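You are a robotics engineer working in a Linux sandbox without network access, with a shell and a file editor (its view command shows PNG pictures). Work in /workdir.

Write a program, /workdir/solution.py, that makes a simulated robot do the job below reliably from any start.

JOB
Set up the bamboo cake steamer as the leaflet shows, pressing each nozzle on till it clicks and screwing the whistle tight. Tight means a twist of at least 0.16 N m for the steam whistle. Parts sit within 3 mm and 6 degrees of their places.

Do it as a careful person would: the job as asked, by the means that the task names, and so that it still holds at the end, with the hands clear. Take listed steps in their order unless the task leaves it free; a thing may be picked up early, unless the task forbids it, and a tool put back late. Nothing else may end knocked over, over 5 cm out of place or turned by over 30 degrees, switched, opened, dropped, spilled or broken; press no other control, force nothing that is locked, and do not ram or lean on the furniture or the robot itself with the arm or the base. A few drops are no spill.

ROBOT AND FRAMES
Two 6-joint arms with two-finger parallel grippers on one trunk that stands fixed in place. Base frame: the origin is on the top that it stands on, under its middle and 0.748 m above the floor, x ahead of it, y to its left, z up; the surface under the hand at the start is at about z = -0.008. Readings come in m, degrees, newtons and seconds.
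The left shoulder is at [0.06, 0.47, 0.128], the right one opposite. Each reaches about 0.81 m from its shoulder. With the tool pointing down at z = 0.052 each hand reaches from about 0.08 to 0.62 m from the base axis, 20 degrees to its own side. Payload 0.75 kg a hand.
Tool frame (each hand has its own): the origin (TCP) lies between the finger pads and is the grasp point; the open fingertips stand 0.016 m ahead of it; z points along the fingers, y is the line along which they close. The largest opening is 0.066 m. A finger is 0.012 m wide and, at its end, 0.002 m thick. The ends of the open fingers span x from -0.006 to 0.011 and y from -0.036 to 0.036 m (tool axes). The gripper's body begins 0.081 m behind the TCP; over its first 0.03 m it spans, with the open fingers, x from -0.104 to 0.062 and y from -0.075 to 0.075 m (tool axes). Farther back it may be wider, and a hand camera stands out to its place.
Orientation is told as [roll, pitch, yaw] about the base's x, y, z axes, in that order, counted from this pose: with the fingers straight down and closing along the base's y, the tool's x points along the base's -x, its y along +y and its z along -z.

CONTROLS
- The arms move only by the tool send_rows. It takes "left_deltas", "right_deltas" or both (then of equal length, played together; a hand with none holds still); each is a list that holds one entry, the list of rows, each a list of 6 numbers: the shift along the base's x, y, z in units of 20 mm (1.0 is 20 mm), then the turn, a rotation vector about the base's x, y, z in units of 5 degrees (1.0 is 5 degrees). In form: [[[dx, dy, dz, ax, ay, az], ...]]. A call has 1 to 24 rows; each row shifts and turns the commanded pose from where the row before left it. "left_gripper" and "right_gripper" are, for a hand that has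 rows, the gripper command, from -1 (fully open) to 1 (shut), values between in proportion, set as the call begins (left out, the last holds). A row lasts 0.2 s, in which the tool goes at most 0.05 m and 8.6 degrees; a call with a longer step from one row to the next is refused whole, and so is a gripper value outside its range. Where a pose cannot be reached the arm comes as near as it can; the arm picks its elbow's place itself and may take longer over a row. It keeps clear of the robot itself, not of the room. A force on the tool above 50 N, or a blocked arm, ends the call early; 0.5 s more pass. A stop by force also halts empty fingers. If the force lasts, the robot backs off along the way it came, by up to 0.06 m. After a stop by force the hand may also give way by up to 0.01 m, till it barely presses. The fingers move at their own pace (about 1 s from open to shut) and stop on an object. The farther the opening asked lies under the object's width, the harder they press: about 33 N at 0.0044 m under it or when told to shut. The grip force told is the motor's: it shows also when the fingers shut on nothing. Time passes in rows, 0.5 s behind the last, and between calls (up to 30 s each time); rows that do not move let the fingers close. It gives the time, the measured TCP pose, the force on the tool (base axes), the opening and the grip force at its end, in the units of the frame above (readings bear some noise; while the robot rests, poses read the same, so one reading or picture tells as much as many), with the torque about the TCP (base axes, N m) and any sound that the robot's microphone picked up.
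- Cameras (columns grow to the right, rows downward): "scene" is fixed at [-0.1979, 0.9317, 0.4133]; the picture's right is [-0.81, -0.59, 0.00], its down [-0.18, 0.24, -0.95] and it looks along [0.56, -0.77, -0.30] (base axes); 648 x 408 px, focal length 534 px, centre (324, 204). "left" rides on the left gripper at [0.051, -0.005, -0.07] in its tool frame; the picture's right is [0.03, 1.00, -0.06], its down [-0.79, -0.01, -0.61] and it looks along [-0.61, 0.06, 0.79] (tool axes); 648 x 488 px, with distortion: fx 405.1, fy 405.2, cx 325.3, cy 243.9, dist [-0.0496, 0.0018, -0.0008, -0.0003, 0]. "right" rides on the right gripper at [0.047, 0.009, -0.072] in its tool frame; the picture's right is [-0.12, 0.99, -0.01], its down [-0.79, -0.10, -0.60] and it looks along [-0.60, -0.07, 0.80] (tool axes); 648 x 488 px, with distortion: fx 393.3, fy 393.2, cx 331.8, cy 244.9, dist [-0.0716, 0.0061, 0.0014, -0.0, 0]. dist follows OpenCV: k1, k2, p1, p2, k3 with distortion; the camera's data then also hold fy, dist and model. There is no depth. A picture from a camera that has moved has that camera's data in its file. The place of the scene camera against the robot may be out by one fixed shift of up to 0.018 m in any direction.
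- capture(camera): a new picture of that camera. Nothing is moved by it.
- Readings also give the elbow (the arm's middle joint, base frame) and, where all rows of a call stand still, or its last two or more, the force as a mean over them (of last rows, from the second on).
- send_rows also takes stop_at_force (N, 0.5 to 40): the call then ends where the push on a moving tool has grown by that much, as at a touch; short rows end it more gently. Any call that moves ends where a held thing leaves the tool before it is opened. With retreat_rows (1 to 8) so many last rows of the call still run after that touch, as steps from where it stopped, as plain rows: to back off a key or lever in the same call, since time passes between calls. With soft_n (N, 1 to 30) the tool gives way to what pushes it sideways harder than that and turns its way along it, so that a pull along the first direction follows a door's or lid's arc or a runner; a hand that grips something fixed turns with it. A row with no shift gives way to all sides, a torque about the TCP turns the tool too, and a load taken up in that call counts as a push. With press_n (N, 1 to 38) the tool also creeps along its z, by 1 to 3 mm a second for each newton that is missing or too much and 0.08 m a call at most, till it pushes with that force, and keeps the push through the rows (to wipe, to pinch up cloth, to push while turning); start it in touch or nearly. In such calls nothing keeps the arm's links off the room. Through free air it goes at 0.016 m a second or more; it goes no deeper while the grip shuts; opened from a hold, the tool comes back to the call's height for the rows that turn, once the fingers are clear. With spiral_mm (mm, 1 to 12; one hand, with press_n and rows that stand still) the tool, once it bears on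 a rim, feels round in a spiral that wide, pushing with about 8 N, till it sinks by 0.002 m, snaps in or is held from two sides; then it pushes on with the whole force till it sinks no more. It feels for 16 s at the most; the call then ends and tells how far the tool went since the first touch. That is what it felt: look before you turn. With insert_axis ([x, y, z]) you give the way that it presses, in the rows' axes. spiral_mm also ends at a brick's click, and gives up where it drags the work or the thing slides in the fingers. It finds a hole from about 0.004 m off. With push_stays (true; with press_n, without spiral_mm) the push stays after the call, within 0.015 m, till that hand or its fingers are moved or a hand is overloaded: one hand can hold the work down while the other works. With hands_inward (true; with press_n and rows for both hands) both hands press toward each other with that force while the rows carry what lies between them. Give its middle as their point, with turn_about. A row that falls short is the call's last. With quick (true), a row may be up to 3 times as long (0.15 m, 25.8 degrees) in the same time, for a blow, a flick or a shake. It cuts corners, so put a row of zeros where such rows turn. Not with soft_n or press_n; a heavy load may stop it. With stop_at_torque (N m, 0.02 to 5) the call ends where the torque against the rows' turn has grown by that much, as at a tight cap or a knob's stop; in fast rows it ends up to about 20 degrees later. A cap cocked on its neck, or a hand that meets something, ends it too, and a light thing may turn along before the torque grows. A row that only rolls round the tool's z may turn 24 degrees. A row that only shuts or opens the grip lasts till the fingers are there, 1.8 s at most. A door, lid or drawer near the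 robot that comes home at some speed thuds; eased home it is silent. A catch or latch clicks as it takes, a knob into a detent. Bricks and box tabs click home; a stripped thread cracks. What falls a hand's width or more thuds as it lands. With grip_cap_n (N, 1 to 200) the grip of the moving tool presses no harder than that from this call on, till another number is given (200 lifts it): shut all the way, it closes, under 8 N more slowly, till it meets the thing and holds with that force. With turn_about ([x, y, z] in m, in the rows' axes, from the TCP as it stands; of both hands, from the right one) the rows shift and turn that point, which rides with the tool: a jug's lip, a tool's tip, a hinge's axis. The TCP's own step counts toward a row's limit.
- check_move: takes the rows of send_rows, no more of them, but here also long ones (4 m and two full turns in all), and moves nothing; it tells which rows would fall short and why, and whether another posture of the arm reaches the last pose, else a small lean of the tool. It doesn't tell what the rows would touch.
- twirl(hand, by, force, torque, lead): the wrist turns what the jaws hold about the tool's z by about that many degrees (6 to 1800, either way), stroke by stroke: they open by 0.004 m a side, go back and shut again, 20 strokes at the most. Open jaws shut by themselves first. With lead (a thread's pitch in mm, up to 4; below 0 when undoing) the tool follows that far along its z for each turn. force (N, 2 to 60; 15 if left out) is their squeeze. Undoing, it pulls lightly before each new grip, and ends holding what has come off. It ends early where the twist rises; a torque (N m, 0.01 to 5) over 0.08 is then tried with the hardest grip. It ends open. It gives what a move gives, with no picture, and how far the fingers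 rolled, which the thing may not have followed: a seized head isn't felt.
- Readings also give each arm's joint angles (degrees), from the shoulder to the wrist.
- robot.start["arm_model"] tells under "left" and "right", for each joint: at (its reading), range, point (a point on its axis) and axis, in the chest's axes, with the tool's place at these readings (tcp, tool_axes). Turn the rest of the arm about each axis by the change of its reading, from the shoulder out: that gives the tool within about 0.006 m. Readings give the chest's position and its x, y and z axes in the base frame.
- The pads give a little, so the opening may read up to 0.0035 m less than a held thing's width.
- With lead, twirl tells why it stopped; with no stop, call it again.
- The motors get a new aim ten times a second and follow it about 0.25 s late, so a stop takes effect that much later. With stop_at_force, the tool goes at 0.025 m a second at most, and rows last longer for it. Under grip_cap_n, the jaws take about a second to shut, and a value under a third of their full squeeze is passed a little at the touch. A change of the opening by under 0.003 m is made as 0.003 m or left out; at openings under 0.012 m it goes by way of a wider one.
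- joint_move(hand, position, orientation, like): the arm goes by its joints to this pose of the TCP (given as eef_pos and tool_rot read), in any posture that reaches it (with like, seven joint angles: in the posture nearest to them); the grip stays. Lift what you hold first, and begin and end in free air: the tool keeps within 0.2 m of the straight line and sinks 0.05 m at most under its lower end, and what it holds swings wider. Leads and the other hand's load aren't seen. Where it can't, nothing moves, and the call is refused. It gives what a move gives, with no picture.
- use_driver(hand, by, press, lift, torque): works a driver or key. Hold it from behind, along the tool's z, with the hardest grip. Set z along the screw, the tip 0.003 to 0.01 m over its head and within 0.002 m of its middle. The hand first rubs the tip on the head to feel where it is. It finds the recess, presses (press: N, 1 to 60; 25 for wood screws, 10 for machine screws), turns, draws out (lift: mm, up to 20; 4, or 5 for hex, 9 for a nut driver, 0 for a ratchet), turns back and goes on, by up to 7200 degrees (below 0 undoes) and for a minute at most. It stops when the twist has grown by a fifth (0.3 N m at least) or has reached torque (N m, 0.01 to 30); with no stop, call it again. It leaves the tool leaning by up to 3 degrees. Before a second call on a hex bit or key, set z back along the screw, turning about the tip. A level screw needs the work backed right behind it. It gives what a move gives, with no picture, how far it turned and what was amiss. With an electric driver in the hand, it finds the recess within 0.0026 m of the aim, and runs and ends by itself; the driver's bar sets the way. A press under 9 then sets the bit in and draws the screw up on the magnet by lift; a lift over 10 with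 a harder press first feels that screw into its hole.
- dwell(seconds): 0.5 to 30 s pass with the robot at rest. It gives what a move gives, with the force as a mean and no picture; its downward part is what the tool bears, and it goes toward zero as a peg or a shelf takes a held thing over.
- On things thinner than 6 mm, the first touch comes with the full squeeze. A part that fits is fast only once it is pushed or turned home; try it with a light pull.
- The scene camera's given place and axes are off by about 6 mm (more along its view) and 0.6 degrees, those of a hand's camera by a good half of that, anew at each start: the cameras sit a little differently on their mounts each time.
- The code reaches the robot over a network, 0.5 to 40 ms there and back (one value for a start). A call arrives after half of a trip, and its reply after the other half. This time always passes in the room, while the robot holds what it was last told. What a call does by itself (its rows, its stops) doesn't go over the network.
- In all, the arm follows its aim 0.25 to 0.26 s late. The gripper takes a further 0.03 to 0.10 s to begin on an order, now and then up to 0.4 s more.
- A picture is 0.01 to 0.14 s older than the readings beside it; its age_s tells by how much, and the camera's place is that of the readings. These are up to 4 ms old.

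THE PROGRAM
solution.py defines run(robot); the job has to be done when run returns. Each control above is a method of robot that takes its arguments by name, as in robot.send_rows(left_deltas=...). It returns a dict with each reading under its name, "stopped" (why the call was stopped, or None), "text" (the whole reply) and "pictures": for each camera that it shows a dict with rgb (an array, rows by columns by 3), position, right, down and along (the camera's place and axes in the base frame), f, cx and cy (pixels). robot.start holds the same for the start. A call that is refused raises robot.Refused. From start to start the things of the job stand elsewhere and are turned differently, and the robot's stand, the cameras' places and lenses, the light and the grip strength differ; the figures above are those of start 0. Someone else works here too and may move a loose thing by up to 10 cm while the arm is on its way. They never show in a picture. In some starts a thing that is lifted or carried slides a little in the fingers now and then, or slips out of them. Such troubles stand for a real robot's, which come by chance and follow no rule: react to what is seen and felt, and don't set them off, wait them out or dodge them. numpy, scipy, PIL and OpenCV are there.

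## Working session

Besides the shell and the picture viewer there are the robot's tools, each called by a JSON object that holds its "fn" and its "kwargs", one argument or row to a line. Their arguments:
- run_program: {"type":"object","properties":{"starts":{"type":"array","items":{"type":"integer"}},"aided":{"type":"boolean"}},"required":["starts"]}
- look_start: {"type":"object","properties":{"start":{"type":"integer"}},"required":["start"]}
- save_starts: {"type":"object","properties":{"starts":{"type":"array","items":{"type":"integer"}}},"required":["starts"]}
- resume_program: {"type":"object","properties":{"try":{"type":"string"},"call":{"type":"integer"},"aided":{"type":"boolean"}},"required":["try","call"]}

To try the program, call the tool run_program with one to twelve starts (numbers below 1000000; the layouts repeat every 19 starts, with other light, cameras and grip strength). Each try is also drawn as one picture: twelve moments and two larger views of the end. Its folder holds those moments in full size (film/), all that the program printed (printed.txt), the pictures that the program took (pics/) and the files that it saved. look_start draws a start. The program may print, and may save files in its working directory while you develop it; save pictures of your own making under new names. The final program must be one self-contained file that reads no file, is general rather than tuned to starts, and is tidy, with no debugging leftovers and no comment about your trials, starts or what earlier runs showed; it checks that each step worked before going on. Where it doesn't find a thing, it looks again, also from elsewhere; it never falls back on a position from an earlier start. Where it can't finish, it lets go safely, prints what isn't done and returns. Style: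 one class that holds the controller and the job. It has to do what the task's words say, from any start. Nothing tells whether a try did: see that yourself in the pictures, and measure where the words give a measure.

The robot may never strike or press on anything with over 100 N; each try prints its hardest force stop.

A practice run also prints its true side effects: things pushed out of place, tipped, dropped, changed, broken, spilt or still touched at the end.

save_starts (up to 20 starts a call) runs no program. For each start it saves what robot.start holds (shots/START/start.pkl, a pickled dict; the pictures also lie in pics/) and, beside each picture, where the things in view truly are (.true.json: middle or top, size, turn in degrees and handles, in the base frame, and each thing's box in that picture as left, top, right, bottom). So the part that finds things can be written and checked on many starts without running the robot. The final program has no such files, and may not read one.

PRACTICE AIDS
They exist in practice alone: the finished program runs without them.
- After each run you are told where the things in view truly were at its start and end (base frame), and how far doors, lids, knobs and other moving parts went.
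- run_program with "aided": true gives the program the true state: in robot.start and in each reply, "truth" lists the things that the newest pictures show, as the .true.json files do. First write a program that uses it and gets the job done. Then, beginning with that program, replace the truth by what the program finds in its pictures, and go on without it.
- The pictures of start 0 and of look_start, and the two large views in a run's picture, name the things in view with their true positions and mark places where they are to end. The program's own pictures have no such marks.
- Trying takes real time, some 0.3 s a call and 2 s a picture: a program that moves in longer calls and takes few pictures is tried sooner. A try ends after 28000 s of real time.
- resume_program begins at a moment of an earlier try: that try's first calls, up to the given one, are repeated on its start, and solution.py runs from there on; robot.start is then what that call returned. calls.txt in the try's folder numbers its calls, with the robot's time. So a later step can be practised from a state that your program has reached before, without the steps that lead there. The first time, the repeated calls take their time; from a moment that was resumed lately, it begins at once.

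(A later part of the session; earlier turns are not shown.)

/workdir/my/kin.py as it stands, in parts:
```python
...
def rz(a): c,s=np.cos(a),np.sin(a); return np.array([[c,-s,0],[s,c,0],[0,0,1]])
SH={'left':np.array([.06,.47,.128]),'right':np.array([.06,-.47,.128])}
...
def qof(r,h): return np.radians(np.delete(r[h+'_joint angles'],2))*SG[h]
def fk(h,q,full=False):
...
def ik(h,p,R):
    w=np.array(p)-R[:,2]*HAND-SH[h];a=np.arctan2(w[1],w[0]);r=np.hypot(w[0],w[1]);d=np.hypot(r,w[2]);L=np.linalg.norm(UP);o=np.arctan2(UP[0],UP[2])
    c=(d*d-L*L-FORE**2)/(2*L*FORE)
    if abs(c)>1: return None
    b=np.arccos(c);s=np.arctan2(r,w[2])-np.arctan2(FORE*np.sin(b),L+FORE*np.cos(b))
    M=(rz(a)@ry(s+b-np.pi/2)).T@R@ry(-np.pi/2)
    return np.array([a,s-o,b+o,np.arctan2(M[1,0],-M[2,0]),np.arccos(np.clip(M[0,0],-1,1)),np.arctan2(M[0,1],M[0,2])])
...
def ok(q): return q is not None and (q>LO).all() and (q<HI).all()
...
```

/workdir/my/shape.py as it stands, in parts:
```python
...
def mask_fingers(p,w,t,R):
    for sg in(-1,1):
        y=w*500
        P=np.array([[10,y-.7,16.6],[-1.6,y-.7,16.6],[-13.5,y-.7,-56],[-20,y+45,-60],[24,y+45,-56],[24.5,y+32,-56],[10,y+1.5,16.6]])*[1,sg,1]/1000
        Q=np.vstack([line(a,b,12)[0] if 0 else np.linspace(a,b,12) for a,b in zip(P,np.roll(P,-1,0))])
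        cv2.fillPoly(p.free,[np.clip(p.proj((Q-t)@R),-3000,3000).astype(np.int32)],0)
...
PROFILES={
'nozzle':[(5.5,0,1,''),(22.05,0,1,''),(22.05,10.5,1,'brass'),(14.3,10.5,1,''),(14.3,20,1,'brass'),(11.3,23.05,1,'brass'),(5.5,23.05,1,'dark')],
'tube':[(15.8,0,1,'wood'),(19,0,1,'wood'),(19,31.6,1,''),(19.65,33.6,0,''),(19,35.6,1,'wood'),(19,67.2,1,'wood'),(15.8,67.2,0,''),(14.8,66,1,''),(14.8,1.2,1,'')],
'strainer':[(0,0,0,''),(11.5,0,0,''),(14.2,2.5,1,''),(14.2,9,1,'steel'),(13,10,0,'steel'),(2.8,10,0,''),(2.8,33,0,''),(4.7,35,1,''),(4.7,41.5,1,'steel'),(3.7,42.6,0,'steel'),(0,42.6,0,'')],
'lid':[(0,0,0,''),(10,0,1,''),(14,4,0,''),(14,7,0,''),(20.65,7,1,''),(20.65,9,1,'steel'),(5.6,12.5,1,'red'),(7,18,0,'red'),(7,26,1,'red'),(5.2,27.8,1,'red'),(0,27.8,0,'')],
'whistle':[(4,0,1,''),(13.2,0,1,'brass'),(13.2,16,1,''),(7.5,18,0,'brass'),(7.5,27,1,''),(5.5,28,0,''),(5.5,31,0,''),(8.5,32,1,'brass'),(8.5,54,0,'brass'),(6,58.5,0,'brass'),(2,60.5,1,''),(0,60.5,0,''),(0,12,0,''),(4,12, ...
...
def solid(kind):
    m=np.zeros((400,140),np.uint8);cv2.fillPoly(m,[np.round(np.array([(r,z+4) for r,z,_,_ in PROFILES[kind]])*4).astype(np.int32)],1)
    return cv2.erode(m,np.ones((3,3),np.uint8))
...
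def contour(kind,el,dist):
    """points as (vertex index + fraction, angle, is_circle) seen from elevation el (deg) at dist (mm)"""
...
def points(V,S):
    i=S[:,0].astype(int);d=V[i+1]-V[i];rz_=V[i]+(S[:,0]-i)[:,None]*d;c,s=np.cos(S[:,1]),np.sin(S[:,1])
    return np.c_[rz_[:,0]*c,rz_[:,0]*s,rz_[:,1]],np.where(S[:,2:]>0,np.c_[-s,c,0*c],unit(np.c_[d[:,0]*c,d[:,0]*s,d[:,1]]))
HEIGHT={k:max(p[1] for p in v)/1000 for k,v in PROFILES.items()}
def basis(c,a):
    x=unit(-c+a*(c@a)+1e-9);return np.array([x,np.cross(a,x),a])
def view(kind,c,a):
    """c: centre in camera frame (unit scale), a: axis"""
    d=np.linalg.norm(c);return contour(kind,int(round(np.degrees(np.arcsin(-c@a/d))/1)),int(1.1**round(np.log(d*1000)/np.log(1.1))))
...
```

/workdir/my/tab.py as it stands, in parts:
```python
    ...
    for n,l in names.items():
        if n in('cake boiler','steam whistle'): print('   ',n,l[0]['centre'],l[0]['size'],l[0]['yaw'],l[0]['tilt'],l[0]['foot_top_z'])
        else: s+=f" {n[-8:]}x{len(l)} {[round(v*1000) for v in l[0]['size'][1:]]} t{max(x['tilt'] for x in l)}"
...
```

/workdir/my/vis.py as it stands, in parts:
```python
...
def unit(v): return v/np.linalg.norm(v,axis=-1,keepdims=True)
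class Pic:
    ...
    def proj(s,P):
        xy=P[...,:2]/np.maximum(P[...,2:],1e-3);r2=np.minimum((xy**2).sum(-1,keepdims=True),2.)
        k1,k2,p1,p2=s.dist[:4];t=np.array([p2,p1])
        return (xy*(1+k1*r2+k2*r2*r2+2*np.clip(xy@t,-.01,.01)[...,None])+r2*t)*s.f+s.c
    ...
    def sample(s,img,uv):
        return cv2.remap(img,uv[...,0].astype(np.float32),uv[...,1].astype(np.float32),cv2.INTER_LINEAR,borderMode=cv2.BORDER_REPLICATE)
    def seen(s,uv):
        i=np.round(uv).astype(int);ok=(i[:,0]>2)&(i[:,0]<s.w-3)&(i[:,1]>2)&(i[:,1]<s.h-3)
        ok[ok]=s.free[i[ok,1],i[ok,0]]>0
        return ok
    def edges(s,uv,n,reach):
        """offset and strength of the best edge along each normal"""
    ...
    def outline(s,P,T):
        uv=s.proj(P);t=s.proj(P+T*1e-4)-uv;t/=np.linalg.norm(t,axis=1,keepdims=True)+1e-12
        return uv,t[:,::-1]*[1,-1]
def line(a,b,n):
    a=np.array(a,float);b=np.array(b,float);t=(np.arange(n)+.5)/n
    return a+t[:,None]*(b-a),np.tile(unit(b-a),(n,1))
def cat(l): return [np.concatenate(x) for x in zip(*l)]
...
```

View /workdir/my/z.png

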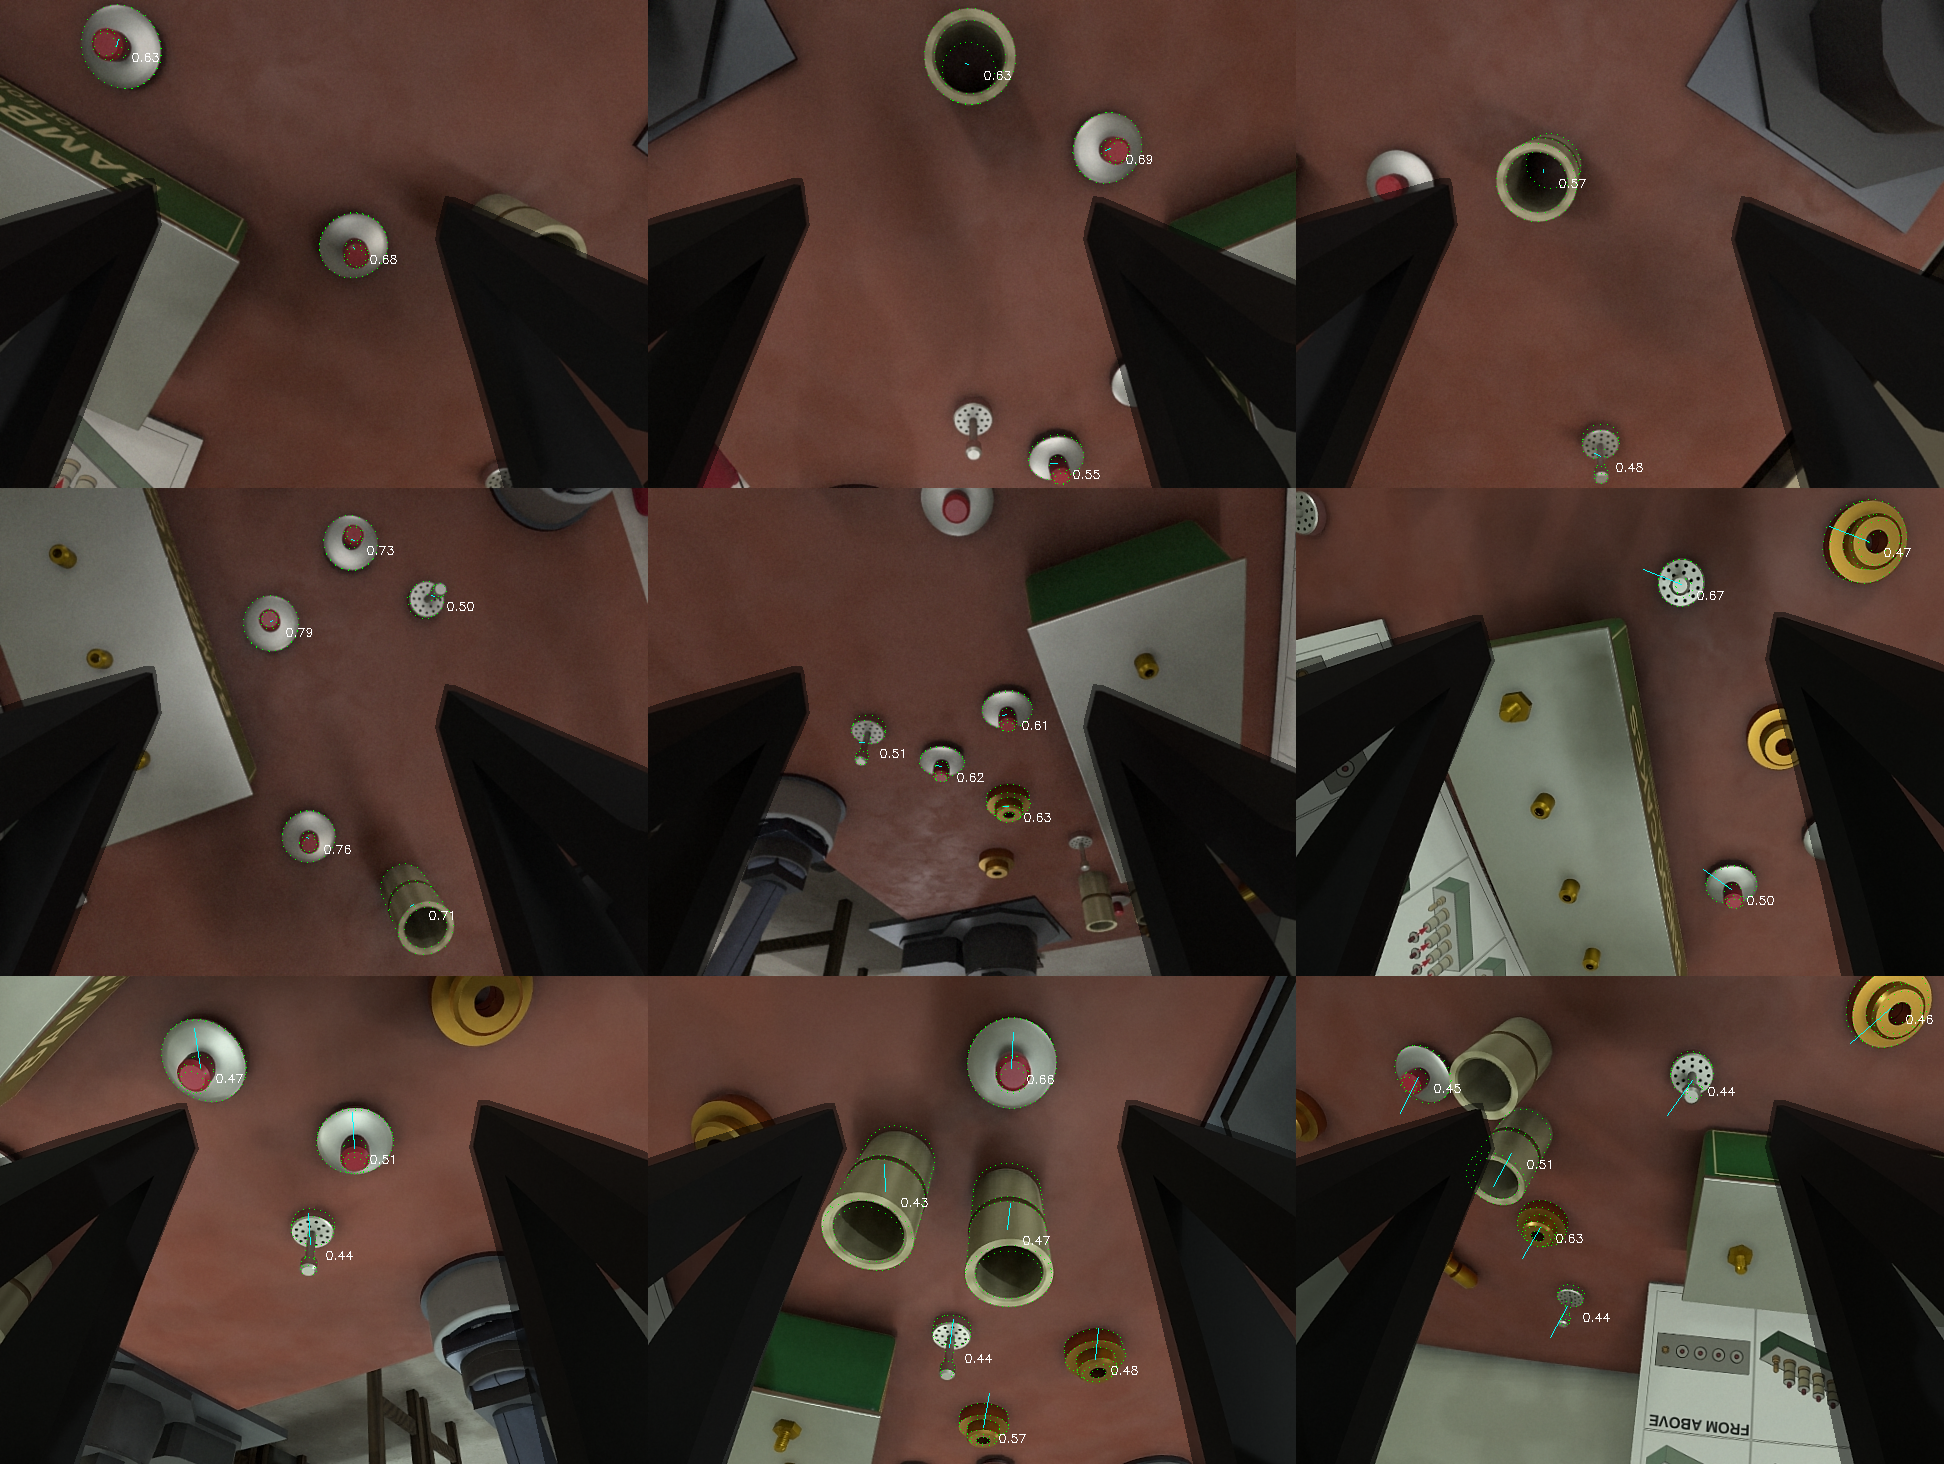

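```bash
cd /workdir; cat > my/id2.py <<'E'
import sys;sys.path.insert(0,'my')
from shape import *;from load import *
from scipy.optimize import least_squares
np.set_printoptions(precision=2,suppress=True,linewidth=200)
def feats(o,prev):
    h=o['h'];q=ik(h,o['pt'],o['Rt'])
    if abs(q[4]-qof(o['r'],h)[4])>.1: q=qof(o['r'],h)
    p,R,J,pt=fk(h,q,True);ax=J[3:].T
    coms=[(.8,(pt[1]+pt[2])/2,2),(.75,(pt[2]+pt[3])/2,3),(.75,pt[3]+R[:,2]*.09-R[:,0]*.01,6)]
    tau=np.array([sum(np.cross(c-pt[j],[0,0,-9.81*m])@ax[j] for m,c,n in coms if j<n) for j in range(6)])
    o['q']=q;o['tau']=tau;o['J']=J;o['fk']=(p,R)
    d=q-prev['q'] if prev else 0*q
    o['dir']=np.where(np.abs(d)>.02,np.sign(d),prev['dir'] if prev else 0)
GROUPS={'off':(6,3),'comp':(6,1),'dir':(6,1),'sg':(6,1),'camrot':(3,.3),'toolrot':(3,3),'toolsh':(3,5),'baserot':(3,2),'basesh':(3,5),'gain':(6,1),'len':(3,3),'wrot':(3,3)}
def campose(o,P):
    g=lambda k:P.get(k,np.zeros(GROUPS[k][0]))
    dq=np.radians(g('off')+g('comp')*o['tau']+g('dir')*o['dir']+g('sg')*np.tanh(o['tau']/.05)+g('gain')*(o['q']-[0,0,1.57,0,1.57,0]))
    p,R,_,pt=fk(o['h'],o['q']+dq,True) if 'len' in P else (*fk(o['h'],o['q']+dq),0,0)
    if 'len' in P: p=p+(unit(pt[2]-pt[1])*g('len')[0]+unit(pt[3]-pt[2])*g('len')[1]+R[:,2]*g('len')[2])/1000
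    p=p+o['pt']-o['fk'][0];R=R@o['fk'][1].T@o['Rt']
    rv=lambda k:cv2.Rodrigues(np.radians(g(k)))[0]
    p=p+R@g('toolsh')/1000;R=rv('wrot')@R@rv('toolrot');p=SH[o['h']]+rv('baserot')@(p-SH[o['h']])+g('basesh')/1000;R=rv('baserot')@R
    Rc=R@rv('camrot');tip=np.array([0,0,.016])
    return p+R@tip+Rc@(o['t']-tip),Rc@o['Rm'],p,R
def fit(O,s,names):
    def un(x):
        P={};i=0
        for n in names: P[n]=x[i:i+GROUPS[n][0]]*GROUPS[n][1];i+=GROUPS[n][0]
        return P
    def raw(x):
        P=un(x);r=[]
        for o in O:
            cp,cR,_,_=campose(o,P)
            for j,k,c,m,q,H in o['vis']:
                cc=(c-cp)@cR;r.append((cc[:2]/cc[2]-m[:2]/m[2])*400)
        return np.array(r)
    def res(x):
        r=raw(x);return np.r_[(r/(1+(r**2).sum(1,keepdims=True)/9)**.4).ravel(),x]
    x=least_squares(res,np.zeros(sum(GROUPS[n][0] for n in names)),max_nfev=25).x;e=np.linalg.norm(raw(x),axis=1)
    return un(x),e
def data(st,h):
    s,z0,things,objs,out=pickle.load(open(f'my/id{st}.pkl','rb'));O=[o for o in out if o['h']==h];prev=None
    for o in O: feats(o,prev);prev=o
    return s,O
if __name__=='__main__':
  for st in(1,4,8,12):
    for h in SH:
        s,O=data(st,h);O=[o for o in O if o['vis']];print(st,h)
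        for names in sys.argv[1:]:
            P,e=fit(O,s,names.split(','));print('   med %.2f p80 %.2f n%d'%(np.median(e),np.percentile(e,80),len(e)),' '.join(f'{k}{v}' for k,v in P.items()))
E
time python3 my/id2.py toolrot,toolsh off,camrot off,camrot,comp off,camrot,toolsh,basesh off,camrot,comp,dir,sg,toolsh,basesh
```

```text
1 left
   med 1.89 p80 2.97 n116 toolrot[0.2  0.28 1.18] toolsh[-0.43  1.14  0.42]
   med 0.90 p80 1.53 n116 off[ 0.02  0.39 -0.53 -0.12  0.63  0.84] camrot[-0.03  0.15  0.01]
   med 0.92 p80 1.45 n116 off[ 0.06  0.21 -1.27 -0.15  0.58  0.85] camrot[-0.03  0.17  0.01] comp[ 0.    0.03  0.25  0.13 -0.02 -0.03]
   med 0.89 p80 1.35 n116 off[-0.    0.54 -0.41 -0.19  0.46  0.83] camrot[0.   0.41 0.01] toolsh[-0.85  0.09 -1.24] basesh[0.27 0.56 1.16]
   med 0.82 p80 1.19 n116 off[ 0.01  0.88 -1.23 -0.17  0.46  0.82] camrot[0.   0.27 0.01] comp[ 0.   -0.08  0.26  0.18  0.15 -0.02] dir[-0.04  0.08 -0.01 -0.01 -0.01 -0.07] sg[ 0.    0.1  -0.14 -0.02 -0.02 -0.35] toolsh[-0.55  0.05  0.07] basesh[-0.33  0.86  2.28]
1 right
   med 22.56 p80 56.23 n129 toolrot[1.97 4.68 1.6 ] toolsh[ 0.86 -4.42 -1.82]
   med 1.91 p80 3.60 n129 off[ 1.23  1.01 -0.98 -4.68  0.76  1.59] camrot[ 0.02 -0.2   0.02]
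   med 1.56 p80 3.57 n129 off[ 1.18  2.13 -2.13 -4.66  1.08  1.56] camrot[ 0.01 -0.27  0.02] comp[ 0.   -0.13  0.21 -0.31 -0.04  0.08]
   med 1.36 p80 2.15 n129 off[ 1.43  0.11 -0.03 -4.64  1.04  1.78] camrot[ 0.08 -0.02  0.02] toolsh[-0.69  0.49 -1.32] basesh[ 5.05  4.78 -2.35]
   med 1.10 p80 2.12 n129 off[ 1.45 -0.38 -0.31 -4.73  0.95  1.79] camrot[ 0.04 -0.03  0.02] comp[-0.    0.05  0.15 -0.08 -0.46  0.01] dir[-0.05  0.   -0.03 -0.03 -0.01 -0.05] sg[ 0.   -0.04 -0.03 -0.06 -0.    0.2 ] toolsh[-0.58  0.39 -2.75] basesh[ 4.55  4.9  -4.89]
4 left
   med 30.55 p80 69.44 n86 toolrot[-2.77  4.94 -4.46] toolsh[9.03 5.02 1.98]
   med 1.86 p80 3.30 n86 off[-1.58  1.55 -1.3   5.46  1.21 -6.97] camrot[-0.36 -0.27 -0.07]
   med 1.60 p80 3.53 n86 off[-1.61  1.98 -2.19  5.49  1.17 -7.03] camrot[-0.32 -0.29 -0.07] comp[ 0.   -0.12  0.28 -0.14 -0.06 -0.05]
   med 1.01 p80 1.62 n86 off[-1.76  0.5   0.23  5.32  1.   -7.07] camrot[-0.23  0.01 -0.07] toolsh[-0.97  0.02 -0.87] basesh[ 7.23 -3.93  1.58]
   med 0.81 p80 1.54 n86 off[-1.74  0.21  0.97  5.32  1.07 -7.04] camrot[-0.33  0.1  -0.07] comp[-0.    0.05 -0.28  0.4   0.34  0.02] dir[-0.   -0.07 -0.01  0.   -0.06 -0.04] sg[-0.    0.02  0.11 -0.   -0.01  0.41] toolsh[-1.23 -0.14  0.37] basesh[ 6.99 -4.12  2.51]
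4 right
   med 18.36 p80 26.52 n117 toolrot[ 3.2  -2.04 -1.85] toolsh[11.84 -4.75 -6.61]
   med 1.65 p80 3.31 n117 off[ 1.08  0.35 -0.31 -3.42 -0.15  0.4 ] camrot[ 0.11 -0.43  0.  ]
   med 1.60 p80 2.78 n117 off[ 1.06  1.02 -0.13 -3.41  0.12  0.39] camrot[ 0.13 -0.41  0.  ] comp[-0.   -0.08 -0.17 -0.04  0.47 -0.01]
   med 0.68 p80 1.21 n117 off[ 0.99 -0.13 -0.27 -3.62  0.24  0.4 ] camrot[ 0.2  -0.24  0.  ] toolsh[-1.03 -0.04 -0.41] basesh[-0.36  3.03 -3.21]
   med 0.62 p80 1.09 n117 off[ 1.01 -0.14 -0.44 -3.65  0.21  0.42] camrot[ 0.14 -0.26  0.  ] comp[-0.    0.    0.07 -0.28  0.24 -0.03] dir[-0.03  0.01 -0.01  0.01 -0.01 -0.06] sg[-0.   -0.02 -0.05  0.07  0.01 -0.58] toolsh[-1.16 -0.21  1.23] basesh[-0.66  2.97 -1.49]
8 left
   med 9.72 p80 17.27 n118 toolrot[ 1.4  -0.3  -1.28] toolsh[ 0.76 -1.9   0.04]
   med 0.92 p80 2.07 n118 off[ 0.37 -0.27  0.24 -1.48 -0.57 -1.17] camrot[-0.11 -0.39 -0.01]
   med 0.95 p80 1.71 n118 off[ 0.44 -0.62  0.78 -1.52 -0.6  -1.07] camrot[-0.14 -0.37 -0.01] comp[ 0.    0.09 -0.15 -0.04  0.19 -0.04]
   med 0.56 p80 0.90 n118 off[ 0.54  0.27 -0.47 -1.41 -0.47 -1.01] camrot[-0.08 -0.21 -0.01] toolsh[-0.59  0.13 -0.01] basesh[-3.8   0.94  0.08]
   med 0.53 p80 0.75 n118 off[ 0.54  0.37 -0.28 -1.42 -0.45 -1.01] camrot[-0.06 -0.2  -0.01] comp[ 0.   -0.02 -0.07 -0.04  0.26 -0.01] dir[-0.02  0.   -0.    0.02 -0.01 -0.01] sg[-0.    0.04 -0.03  0.05 -0.02 -0.14] toolsh[-0.69  0.24  0.73] basesh[-3.92  1.09  0.93]
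8 right
   med 11.86 p80 30.08 n127 toolrot[-1.34 -2.63 -3.42] toolsh[-5.01 -1.64 -2.33]
   med 0.98 p80 1.70 n127 off[-0.8  -0.36  0.41  2.85 -0.68 -2.63] camrot[-0.39 -0.52 -0.03]
   med 0.80 p80 1.57 n127 off[-0.77 -0.66  0.7   2.86 -0.74 -2.57] camrot[-0.39 -0.52 -0.03] comp[-0.    0.04 -0.06  0.31 -0.04 -0.04]
   med 0.59 p80 1.12 n127 off[-0.92  0.08 -0.09  2.85 -0.7  -2.66] camrot[-0.28 -0.47 -0.03] toolsh[-0.59  0.59 -0.46] basesh[-2.89 -1.98 -0.33]
   med 0.57 p80 1.00 n127 off[-0.9   0.42 -0.02  2.87 -0.77 -2.66] camrot[-0.27 -0.48 -0.03] comp[-0.   -0.03 -0.06  0.25  0.07 -0.02] dir[-0.04 -0.01 -0.02 -0.01 -0.01  0.02] sg[-0.    0.05 -0.   -0.06 -0.02 -0.37] toolsh[-0.46  0.59 -1.17] basesh[-3.32 -2.66 -0.21]
12 left
   med 13.56 p80 25.24 n86 toolrot[-3.22 -0.92 -1.66] toolsh[ 7.71 -2.7  -1.12]
   med 1.99 p80 4.59 n86 off[-0.03  0.75 -0.59  1.65  1.76 -0.88] camrot[-0.11 -0.3  -0.01]
   med 1.93 p80 4.53 n86 off[-0.08  1.81 -1.01  1.66  2.06 -1.02] camrot[-0.05 -0.3  -0.01] comp[-0.   -0.18 -0.01 -0.25 -0.34 -0.  ]
   med 0.79 p80 1.14 n86 off[-0.43 -0.3   0.87  1.24  1.64 -1.29] camrot[-0.02 -0.26 -0.01] toolsh[-0.79  0.16 -0.87] basesh[ 9.45 -0.73  0.71]
   med 0.65 p80 1.09 n86 off[-0.45 -0.38  0.58  1.25  1.74 -1.36] camrot[-0.05 -0.23 -0.01] comp[-0.    0.02  0.04 -0.01 -0.17  0.01] dir[-0.04 -0.    0.03  0.01  0.01 -0.06] sg[ 0.   -0.04  0.06  0.02 -0.01  0.15] toolsh[-0.88 -0.01 -1.05] basesh[ 9.26 -0.6  -0.14]
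12 right
   med 4.11 p80 8.94 n155 toolrot[0.53 0.54 1.88] toolsh[-1.87 -0.73 -0.05]
   med 0.77 p80 1.22 n155 off[ 0.32  0.11 -0.   -0.84 -0.17  1.89] camrot[-0.18 -0.16  0.02]
   med 0.74 p80 1.25 n155 off[ 0.31  0.33  0.21 -0.84 -0.1   1.87] camrot[-0.17 -0.16  0.02] comp[-0.   -0.03 -0.1   0.07  0.07 -0.02]
   med 0.70 p80 1.05 n155 off[ 0.35 -0.11  0.23 -0.85 -0.16  1.92] camrot[-0.12  0.    0.02] toolsh[-0.54  0.25 -0.5 ] basesh[ 0.94  0.85 -0.4 ]
   med 0.64 p80 1.04 n155 off[ 0.37 -0.05  0.57 -0.84 -0.19  1.94] camrot[-0.11 -0.01  0.02] comp[ 0.   -0.01 -0.11 -0.04 -0.26 -0.01] dir[-0.    0.01 -0.02  0.   -0.01 -0.02] sg[ 0.   -0.01  0.06  0.02  0.02 -0.2 ] toolsh[-0.46  0.24 -0.74] basesh[ 1.22  0.87 -0.39]
real	0m28.136s
user	0m30.430s
sys	0m0.060s
```

```bash
cd /workdir; cat > my/id3.py <<'E'
import sys;sys.path.insert(0,'my')
from id2 import *
ALL=[]
for st in(1,4,8,12):
    for h in SH:
        s,O=data(st,h);P,e=fit([o for o in O if o['vis']],s,'off,camrot,toolsh,basesh'.split(','))
        _,z0,things,objs,_=pickle.load(open(f'my/id{st}.pkl','rb'))
        for o in O:
            cp,cR,_,_=campose(o,P);ALL.append(dict(o,st=st,s=s,z0=z0,cp=cp,cR=cR,things=things,objs=objs))
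pickle.dump(ALL,open('my/all.pkl','wb'))
E
python3 my/id3.py; cat > my/id4.py <<'E'
import sys;sys.path.insert(0,'my')
from id2 import *
ALL=pickle.load(open('my/all.pkl','rb'))
# rectified boiler tops
ims=[]
for o in ALL:
    B=o['things'][0];s=o['s'];Rb=rz(np.radians(B['yaw']));c=np.r_[B['centre'][:2],o['z0']]
    p=Pic(o['pic'],cv2.imread(o['file']));mask_fingers(p,.066,o['t'],o['Rm'])
    Y,X=np.mgrid[-70:70:.4,-180:180:.4];W=np.stack([X,Y,0*X+70.],-1)/1000*s@Rb.T+c
    C=(W-o['cp'])@o['cR'];uv=p.proj(C);m=p.sample(p.free,uv)*(uv>0).all(-1)*(uv<[647,487]).all(-1)*(C[...,2]>0)
    im=p.sample(p.rgb,uv)*m[...,None].astype(np.uint8)
    for x in range(-160,161,20): cv2.line(im,(int((x+180)/.4),170),(int((x+180)/.4),180),(255,0,0))
    ims.append((m.mean()/np.linalg.norm(C[175,450])**.5,im))
ims.sort(key=lambda a:-a[0]);ims=[a[1] for a in ims[:16:2]]
cv2.imwrite('my/z.png',np.hstack([np.vstack(ims[:4]),np.vstack(ims[4:])]))
E
python3 my/id4.py
```

```text
(no output)
```

View /workdir/my/z.png

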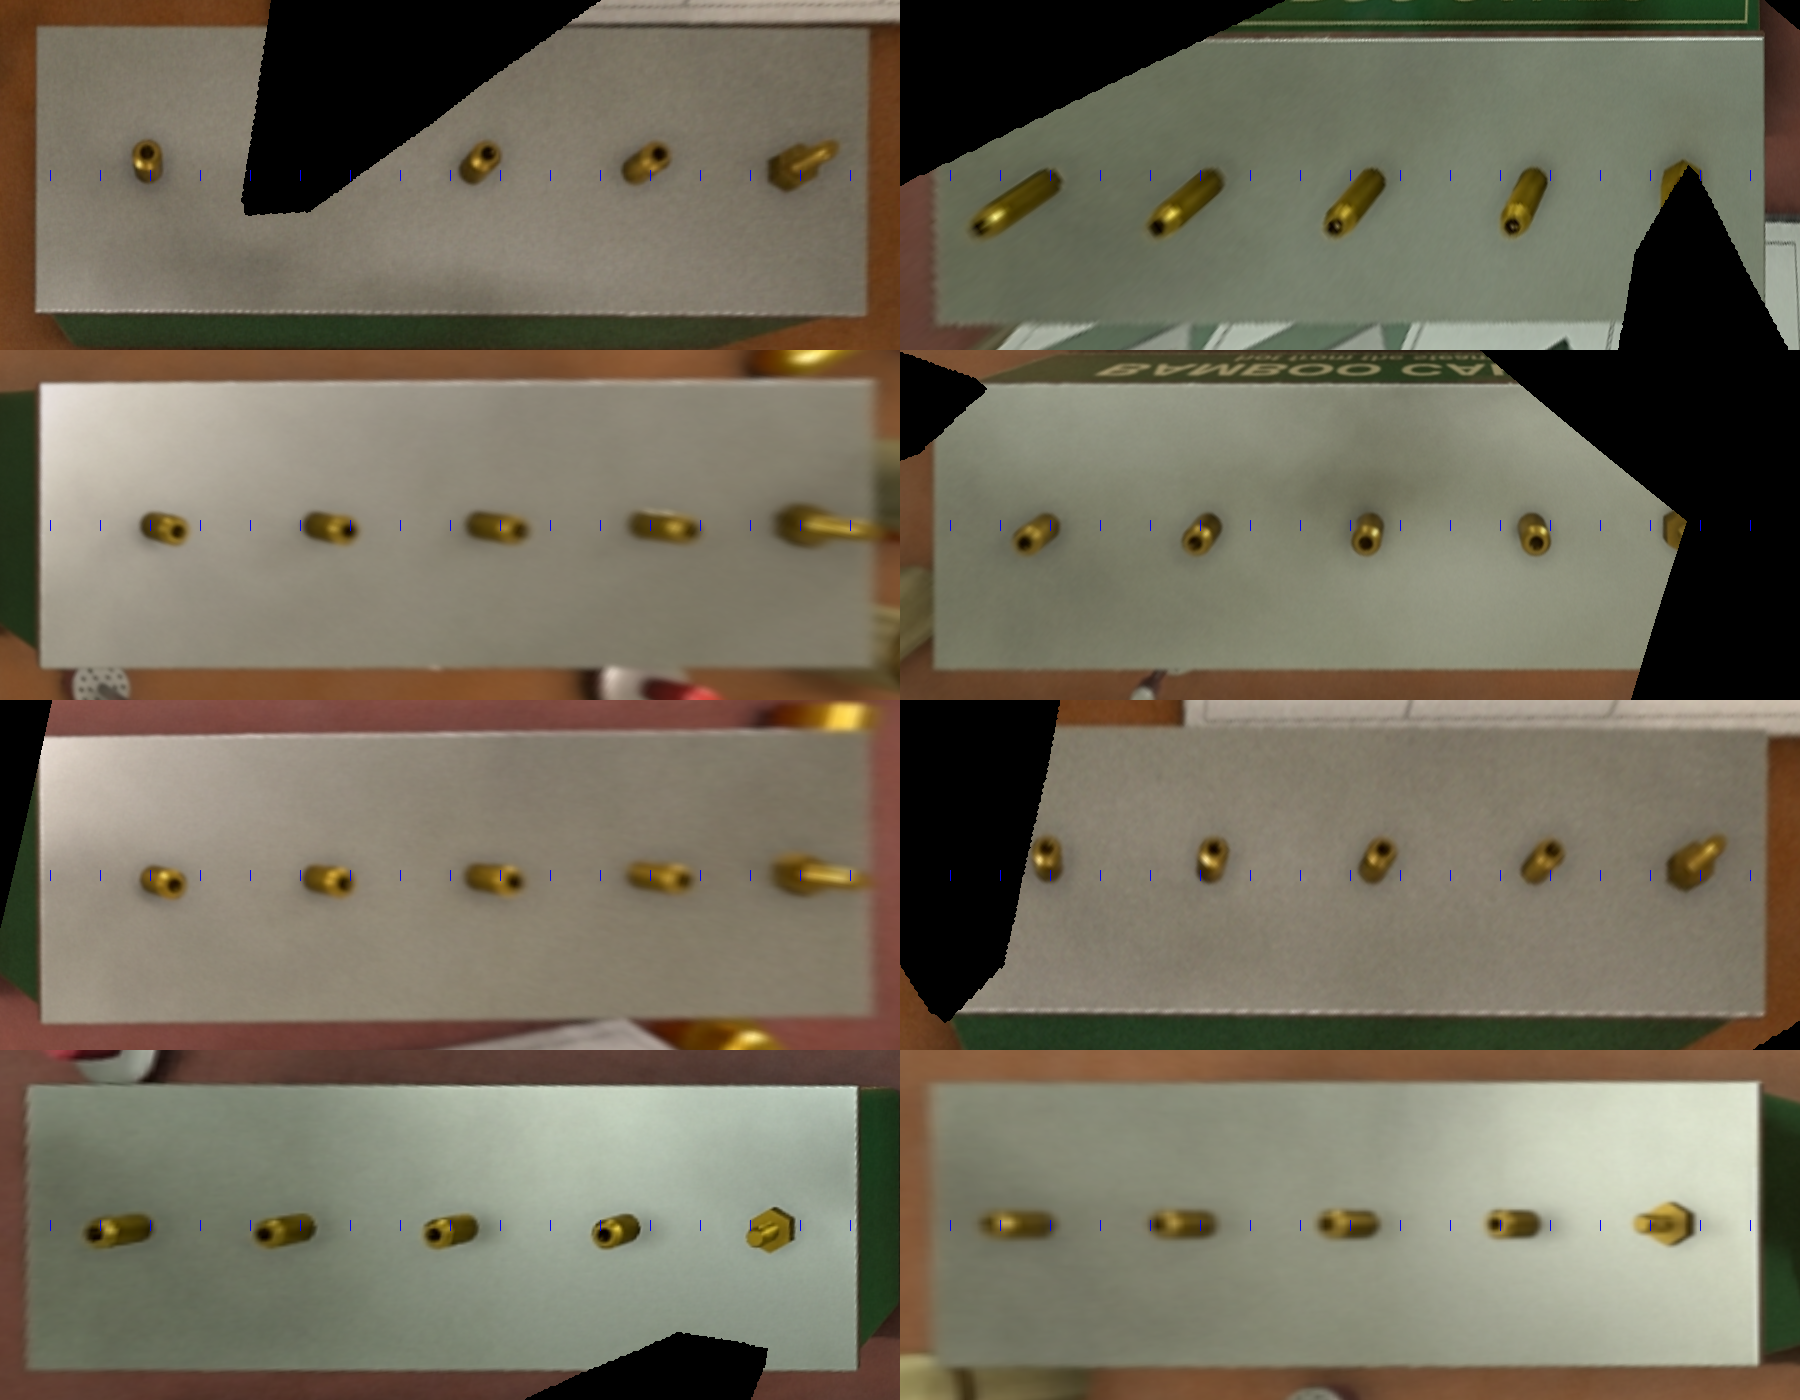

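```bash
cd /workdir; cat > my/id5.py <<'E'
import sys;sys.path.insert(0,'my')
from id2 import *
import shape
ALL=pickle.load(open('my/all.pkl','rb'))
def getpic(o):
    p=Pic(o['pic'],cv2.imread(o['file'])[:,:,::-1]);mask_fingers(p,.066,o['t'],o['Rm']);p.feat=p.feat.astype(np.float32);return p
def setV(kind,V):
    PROFILES[kind]=[(round(float(r),2),round(float(z),2),p[2],p[3]) for (r,z),p in zip(V,PROFILES[kind])];contour.cache_clear();solid.cache_clear()
def accumulate(p,f,ng,nl,reach,loc):
    x=np.r_[np.zeros(ng),loc];P,T=f(x);uv,n=p.outline(P,T);ok=p.seen(uv)&(P[:,2]>.03)
    if ok.sum()<20: return None
    uv=uv[ok];n=n[ok];d,s=p.edges(uv,n,reach)
    J=np.array([((p.proj(f(x+e*1e-3)[0][ok])-uv)*n).sum(1)*1e3 for e in np.eye(len(x))]).T
    w=s*s/(s*s+.05**2)/(1+(d/(.5*reach))**2)**2/.7**2
    H=J.T@(J*w[:,None]);b=J.T@(w*d);H[ng:,ng:]+=np.eye(nl);b[ng:]-=loc
    return H,b
def solve(items,ng,prior,reach,locs):
    H=np.eye(ng)*prior;b=np.zeros(ng);keep=[]
    for i,(p,f) in enumerate(items):
        r=accumulate(p,f,ng,locs.shape[1],reach,locs[i])
        if r is None: continue
        h,bb=r;inv=np.linalg.inv(h[ng:,ng:]);H+=h[:ng,:ng]-h[:ng,ng:]@inv@h[ng:,:ng];b+=bb[:ng]-h[:ng,ng:]@inv@bb[ng:];keep.append((i,h,bb,inv))
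    g=np.linalg.solve(H,b)
    for i,h,bb,inv in keep: locs[i]+=inv@(bb[ng:]-h[ng:,:ng]@g)
    return g
if __name__=='__main__':
  tiles=[]
  for kind in('nozzle','tube','strainer','lid','whistle'):
    obs=[]
    for o in ALL:
        if kind=='whistle':
            for t in o['things']:
                if t['name']=='steam whistle':
                    for sg in(1,-1):
                        c=np.array(t['centre']);cc=(c-o['cp'])@o['cR']/o['s']
            continue
        for k,c in o['objs']:
            cc=(c-o['cp'])@o['cR']/o['s']
            if k==kind and cc[2]>.05 and abs(cc[0]/cc[2])<.3 and abs(cc[1]/cc[2])<.5 and not(o['st']==8 and c[0]>.5 and k=='lid'): obs.append((np.linalg.norm(cc),o,cc,o['cR'][2]))
    if not obs: continue
    obs.sort(key=lambda a:a[0]);obs=obs[:28];pics=[getpic(o[1]) for o in obs];locs=np.zeros((len(obs),3));H0=HEIGHT[kind]
    for reach in(8,6,5,4,4,3,3,3,2,2,2):
        V=np.array([p[:2] for p in PROFILES[kind]]);ng=V.size;free=np.ones_like(V);free[V==0]=0;items=[]
        for p,(d,o,cc,a) in zip(pics,obs):
            S=view(kind,cc,a)[0];B=basis(cc,a)
            def f(x,S=S,B=B,cc=cc):
                W=V+x[:ng].reshape(-1,2)*free;P,T=points(np.vstack([W,W[:1]]),S);return (P/1000-[0,0,H0/2])@B+cc+x[ng:]*.0005,T@B
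            items.append((p,f))
        g=solve(items,ng,30,reach,locs);setV(kind,V+g.reshape(-1,2)*free)
    print(kind,[p[:2] for p in PROFILES[kind]],np.mean([o[1]['cR']@l for o,l in zip(obs,locs)],0)*.5,locs.std(0)*.5,np.round([o[0] for o in obs[::5]],2))
    for (p,f),l in list(zip(items,locs))[:4]:
        P=f(np.r_[np.zeros(ng),l])[0];uv=p.proj(P);c=uv.mean(0);r=np.abs(uv-c).max()*1.15;k=200/r
        im=cv2.warpAffine(p.rgb[:,:,::-1].copy(),np.array([[k,0,200-c[0]*k],[0,k,200-c[1]*k]]),(400,400),flags=cv2.INTER_CUBIC)
        for u in(uv-c)*k+200: cv2.circle(im,tuple(np.round(u).astype(int)),1,(255,255,0),-1)
        tiles.append(im)
  cv2.imwrite('my/z.png',np.vstack([np.hstack(tiles[k:k+4]) for k in range(0,16,4)]))
  # boiler
  obs=[]
  for o in ALL:
    B=o['things'][0];Rb=rz(np.radians(B['yaw']));c=np.r_[B['centre'][:2],o['z0']]
    C=(np.array([[x,0,.07] for x in(-.12,-.055,.01,.074,.13)])*o['s']@Rb.T+c-o['cp'])@o['cR'];xy=C[:,:2]/C[:,2:]
    n=((np.abs(xy[:,0])<.35)&(np.abs(xy[:,1])<.55)&(C[:,2]>0))/np.linalg.norm(C,axis=1);obs.append((n.sum(),o,Rb,c))
  obs.sort(key=lambda a:-a[0]);obs=obs[:36];pics=[getpic(o[1]) for o in obs];locs=np.zeros((len(obs),6));print([o[1]['st'] for o in obs])
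  G=np.array([165,57,71.5,-120,-55.3,9.3,74,130,8.8,4.])
  for reach in(10,8,6,5,4,4,3,3,3,2,2,2,2):
    V1=np.array([p[:2] for p in PROFILES['stub']]);V2=np.array([p[:2] for p in PROFILES['stud']]);ng=10+V1.size+V2.size;items=[]
    for p,(d,o,Rb,c) in zip(pics,obs):
        M=Rb.T@o['cR'];cc=(c-o['cp'])@o['cR']/o['s'];a=M[2];ce=[np.array([x,0,G[2]+6])/1000@M+cc for x in G[3:8]]
        SB=[(view('stub' if i<4 else 'stud',ce[i],a)[0],basis(ce[i],a)) for i in range(5)]
        def f(x,M=M,cc=cc,SB=SB):
            g=G+x[:10];W1=V1+x[10:10+V1.size].reshape(-1,2)*(V1!=0);W2=V2+x[10+V1.size:ng].reshape(-1,2)*(V2!=0)
            K=[[g[0],g[1],g[2]],[-g[0],g[1],g[2]],[-g[0],-g[1],g[2]],[g[0],-g[1],g[2]]]
            X=[[g[7]+g[8]*np.cos(t),g[8]*np.sin(t),g[2]+g[9]] for t in np.radians(np.arange(30,390,60))]
            P,T=cat([line(K[i-1],K[i],25) for i in range(4)]+[line(X[i-1],X[i],3) for i in range(6)]);out=[(P/1000@M,T@M)]
            for i,(S,B) in enumerate(SB):
                W=W1 if i<4 else W2;P,T=points(np.vstack([W,W[:1]]),S);out.append((P/1000@B+np.array([g[3+i],0,g[2]])/1000@M,T@B))
            P,T=cat(out);l=x[ng:]
            return P@cv2.Rodrigues((l[3:]*[.001,.001,.006])@M)[0].T+cc+(l[:3]*[.0008,.0008,.0004])@M,T
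        items.append((p,f))
    g=solve(items,ng,np.r_[np.full(8,3.),np.full(ng-8,1e4 if reach>4 else 30)],reach,locs);G=G+g[:10];setV('stub',V1+g[10:10+V1.size].reshape(-1,2)*(V1!=0));setV('stud',V2+g[10+V1.size:].reshape(-1,2)*(V2!=0))
  print(G,PROFILES['stub'],PROFILES['stud'],locs.mean(0),locs.std(0))
E
time python3 my/id5.py
```

```text
nozzle [(6.59, 0.0), (21.71, 0.0), (22.25, 11.57), (14.3, 11.62), (14.54, 21.0), (12.71, 23.23), (5.65, 23.34)] [ 0.01 -0.02 -0.11] [0.3  0.43 0.36] [0.13 0.23 0.23 0.24 0.26 0.27]
tube [(15.95, 0.0), (19.77, 0.0), (19.76, 31.52), (19.81, 33.48), (19.71, 35.73), (19.8, 67.09), (15.8, 67.2), (15.05, 65.92), (15.23, 1.66)] [ 0.16 -0.05  0.08] [0.54 0.47 0.5 ] [0.13 0.19 0.21 0.21 0.21 0.23]
strainer [(0.0, 0.0), (12.17, 0.0), (11.58, -0.35), (14.06, 8.96), (14.54, 10.36), (2.71, 10.0), (2.81, 33.1), (5.08, 35.02), (5.21, 41.61), (5.1, 43.11), (0.0, 42.6)] [ 0.02 -0.01 -0.08] [0.48 0.39 0.35] [0.13 0.22 0.22 0.23 0.24 0.25]
lid [(0.0, 0.0), (9.18, 0.0), (14.14, 3.84), (14.0, 7.0), (20.86, 9.09), (20.86, 9.09), (6.02, 11.07), (7.26, 16.84), (7.49, 25.15), (6.19, 28.6), (0.0, 27.8)] [ 0.03 -0.06  0.02] [0.29 0.46 0.38] [0.16 0.22 0.24 0.24 0.25 0.26]
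[1, 12, 4, 4, 4, 1, 1, 8, 1, 1, 12, 8, 12, 1, 1, 12, 1, 8, 1, 8, 4, 12, 12, 1, 4, 8, 12, 4, 4, 8, 4, 12, 8, 8, 1, 1]
[ 165.07   57.02   71.46 -120.09  -55.77    8.56   72.89  132.36    8.88    1.78] [(2.8, 0.0, 0, ''), (4.84, 0.0, 1, 'brass'), (5.4, 9.81, 1, 'brass'), (2.32, 12.01, 1, 'brass'), (2.32, 12.0, 1, 'dark')] [(0.0, 0.0, 0, ''), (7.59, 0.0, 0, 'brass'), (7.59, 4.0, 0, 'brass'), (3.67, 4.0, 0, 'brass'), (3.32, 15.11, 1, 'brass'), (2.71, 16.13, 1, 'brass'), (0.0, 16.0, 0, '')] [-0.5   0.09 -0.   -0.11  0.09 -0.1 ] [0.9  0.91 1.17 0.33 0.9  0.83]/workdir/my/shape.py:60: RuntimeWarning: invalid value encountered in scalar divide
  d=V[i+1]-V[i];L=np.linalg.norm(d);nr,nz=d[1]/L,-d[0]/L
/workdir/my/vis.py:4: RuntimeWarning: invalid value encountered in divide
  def unit(v): return v/np.linalg.norm(v,axis=-1,keepdims=True)

real	0m14.991s
user	0m20.470s
sys	0m0.268s
```

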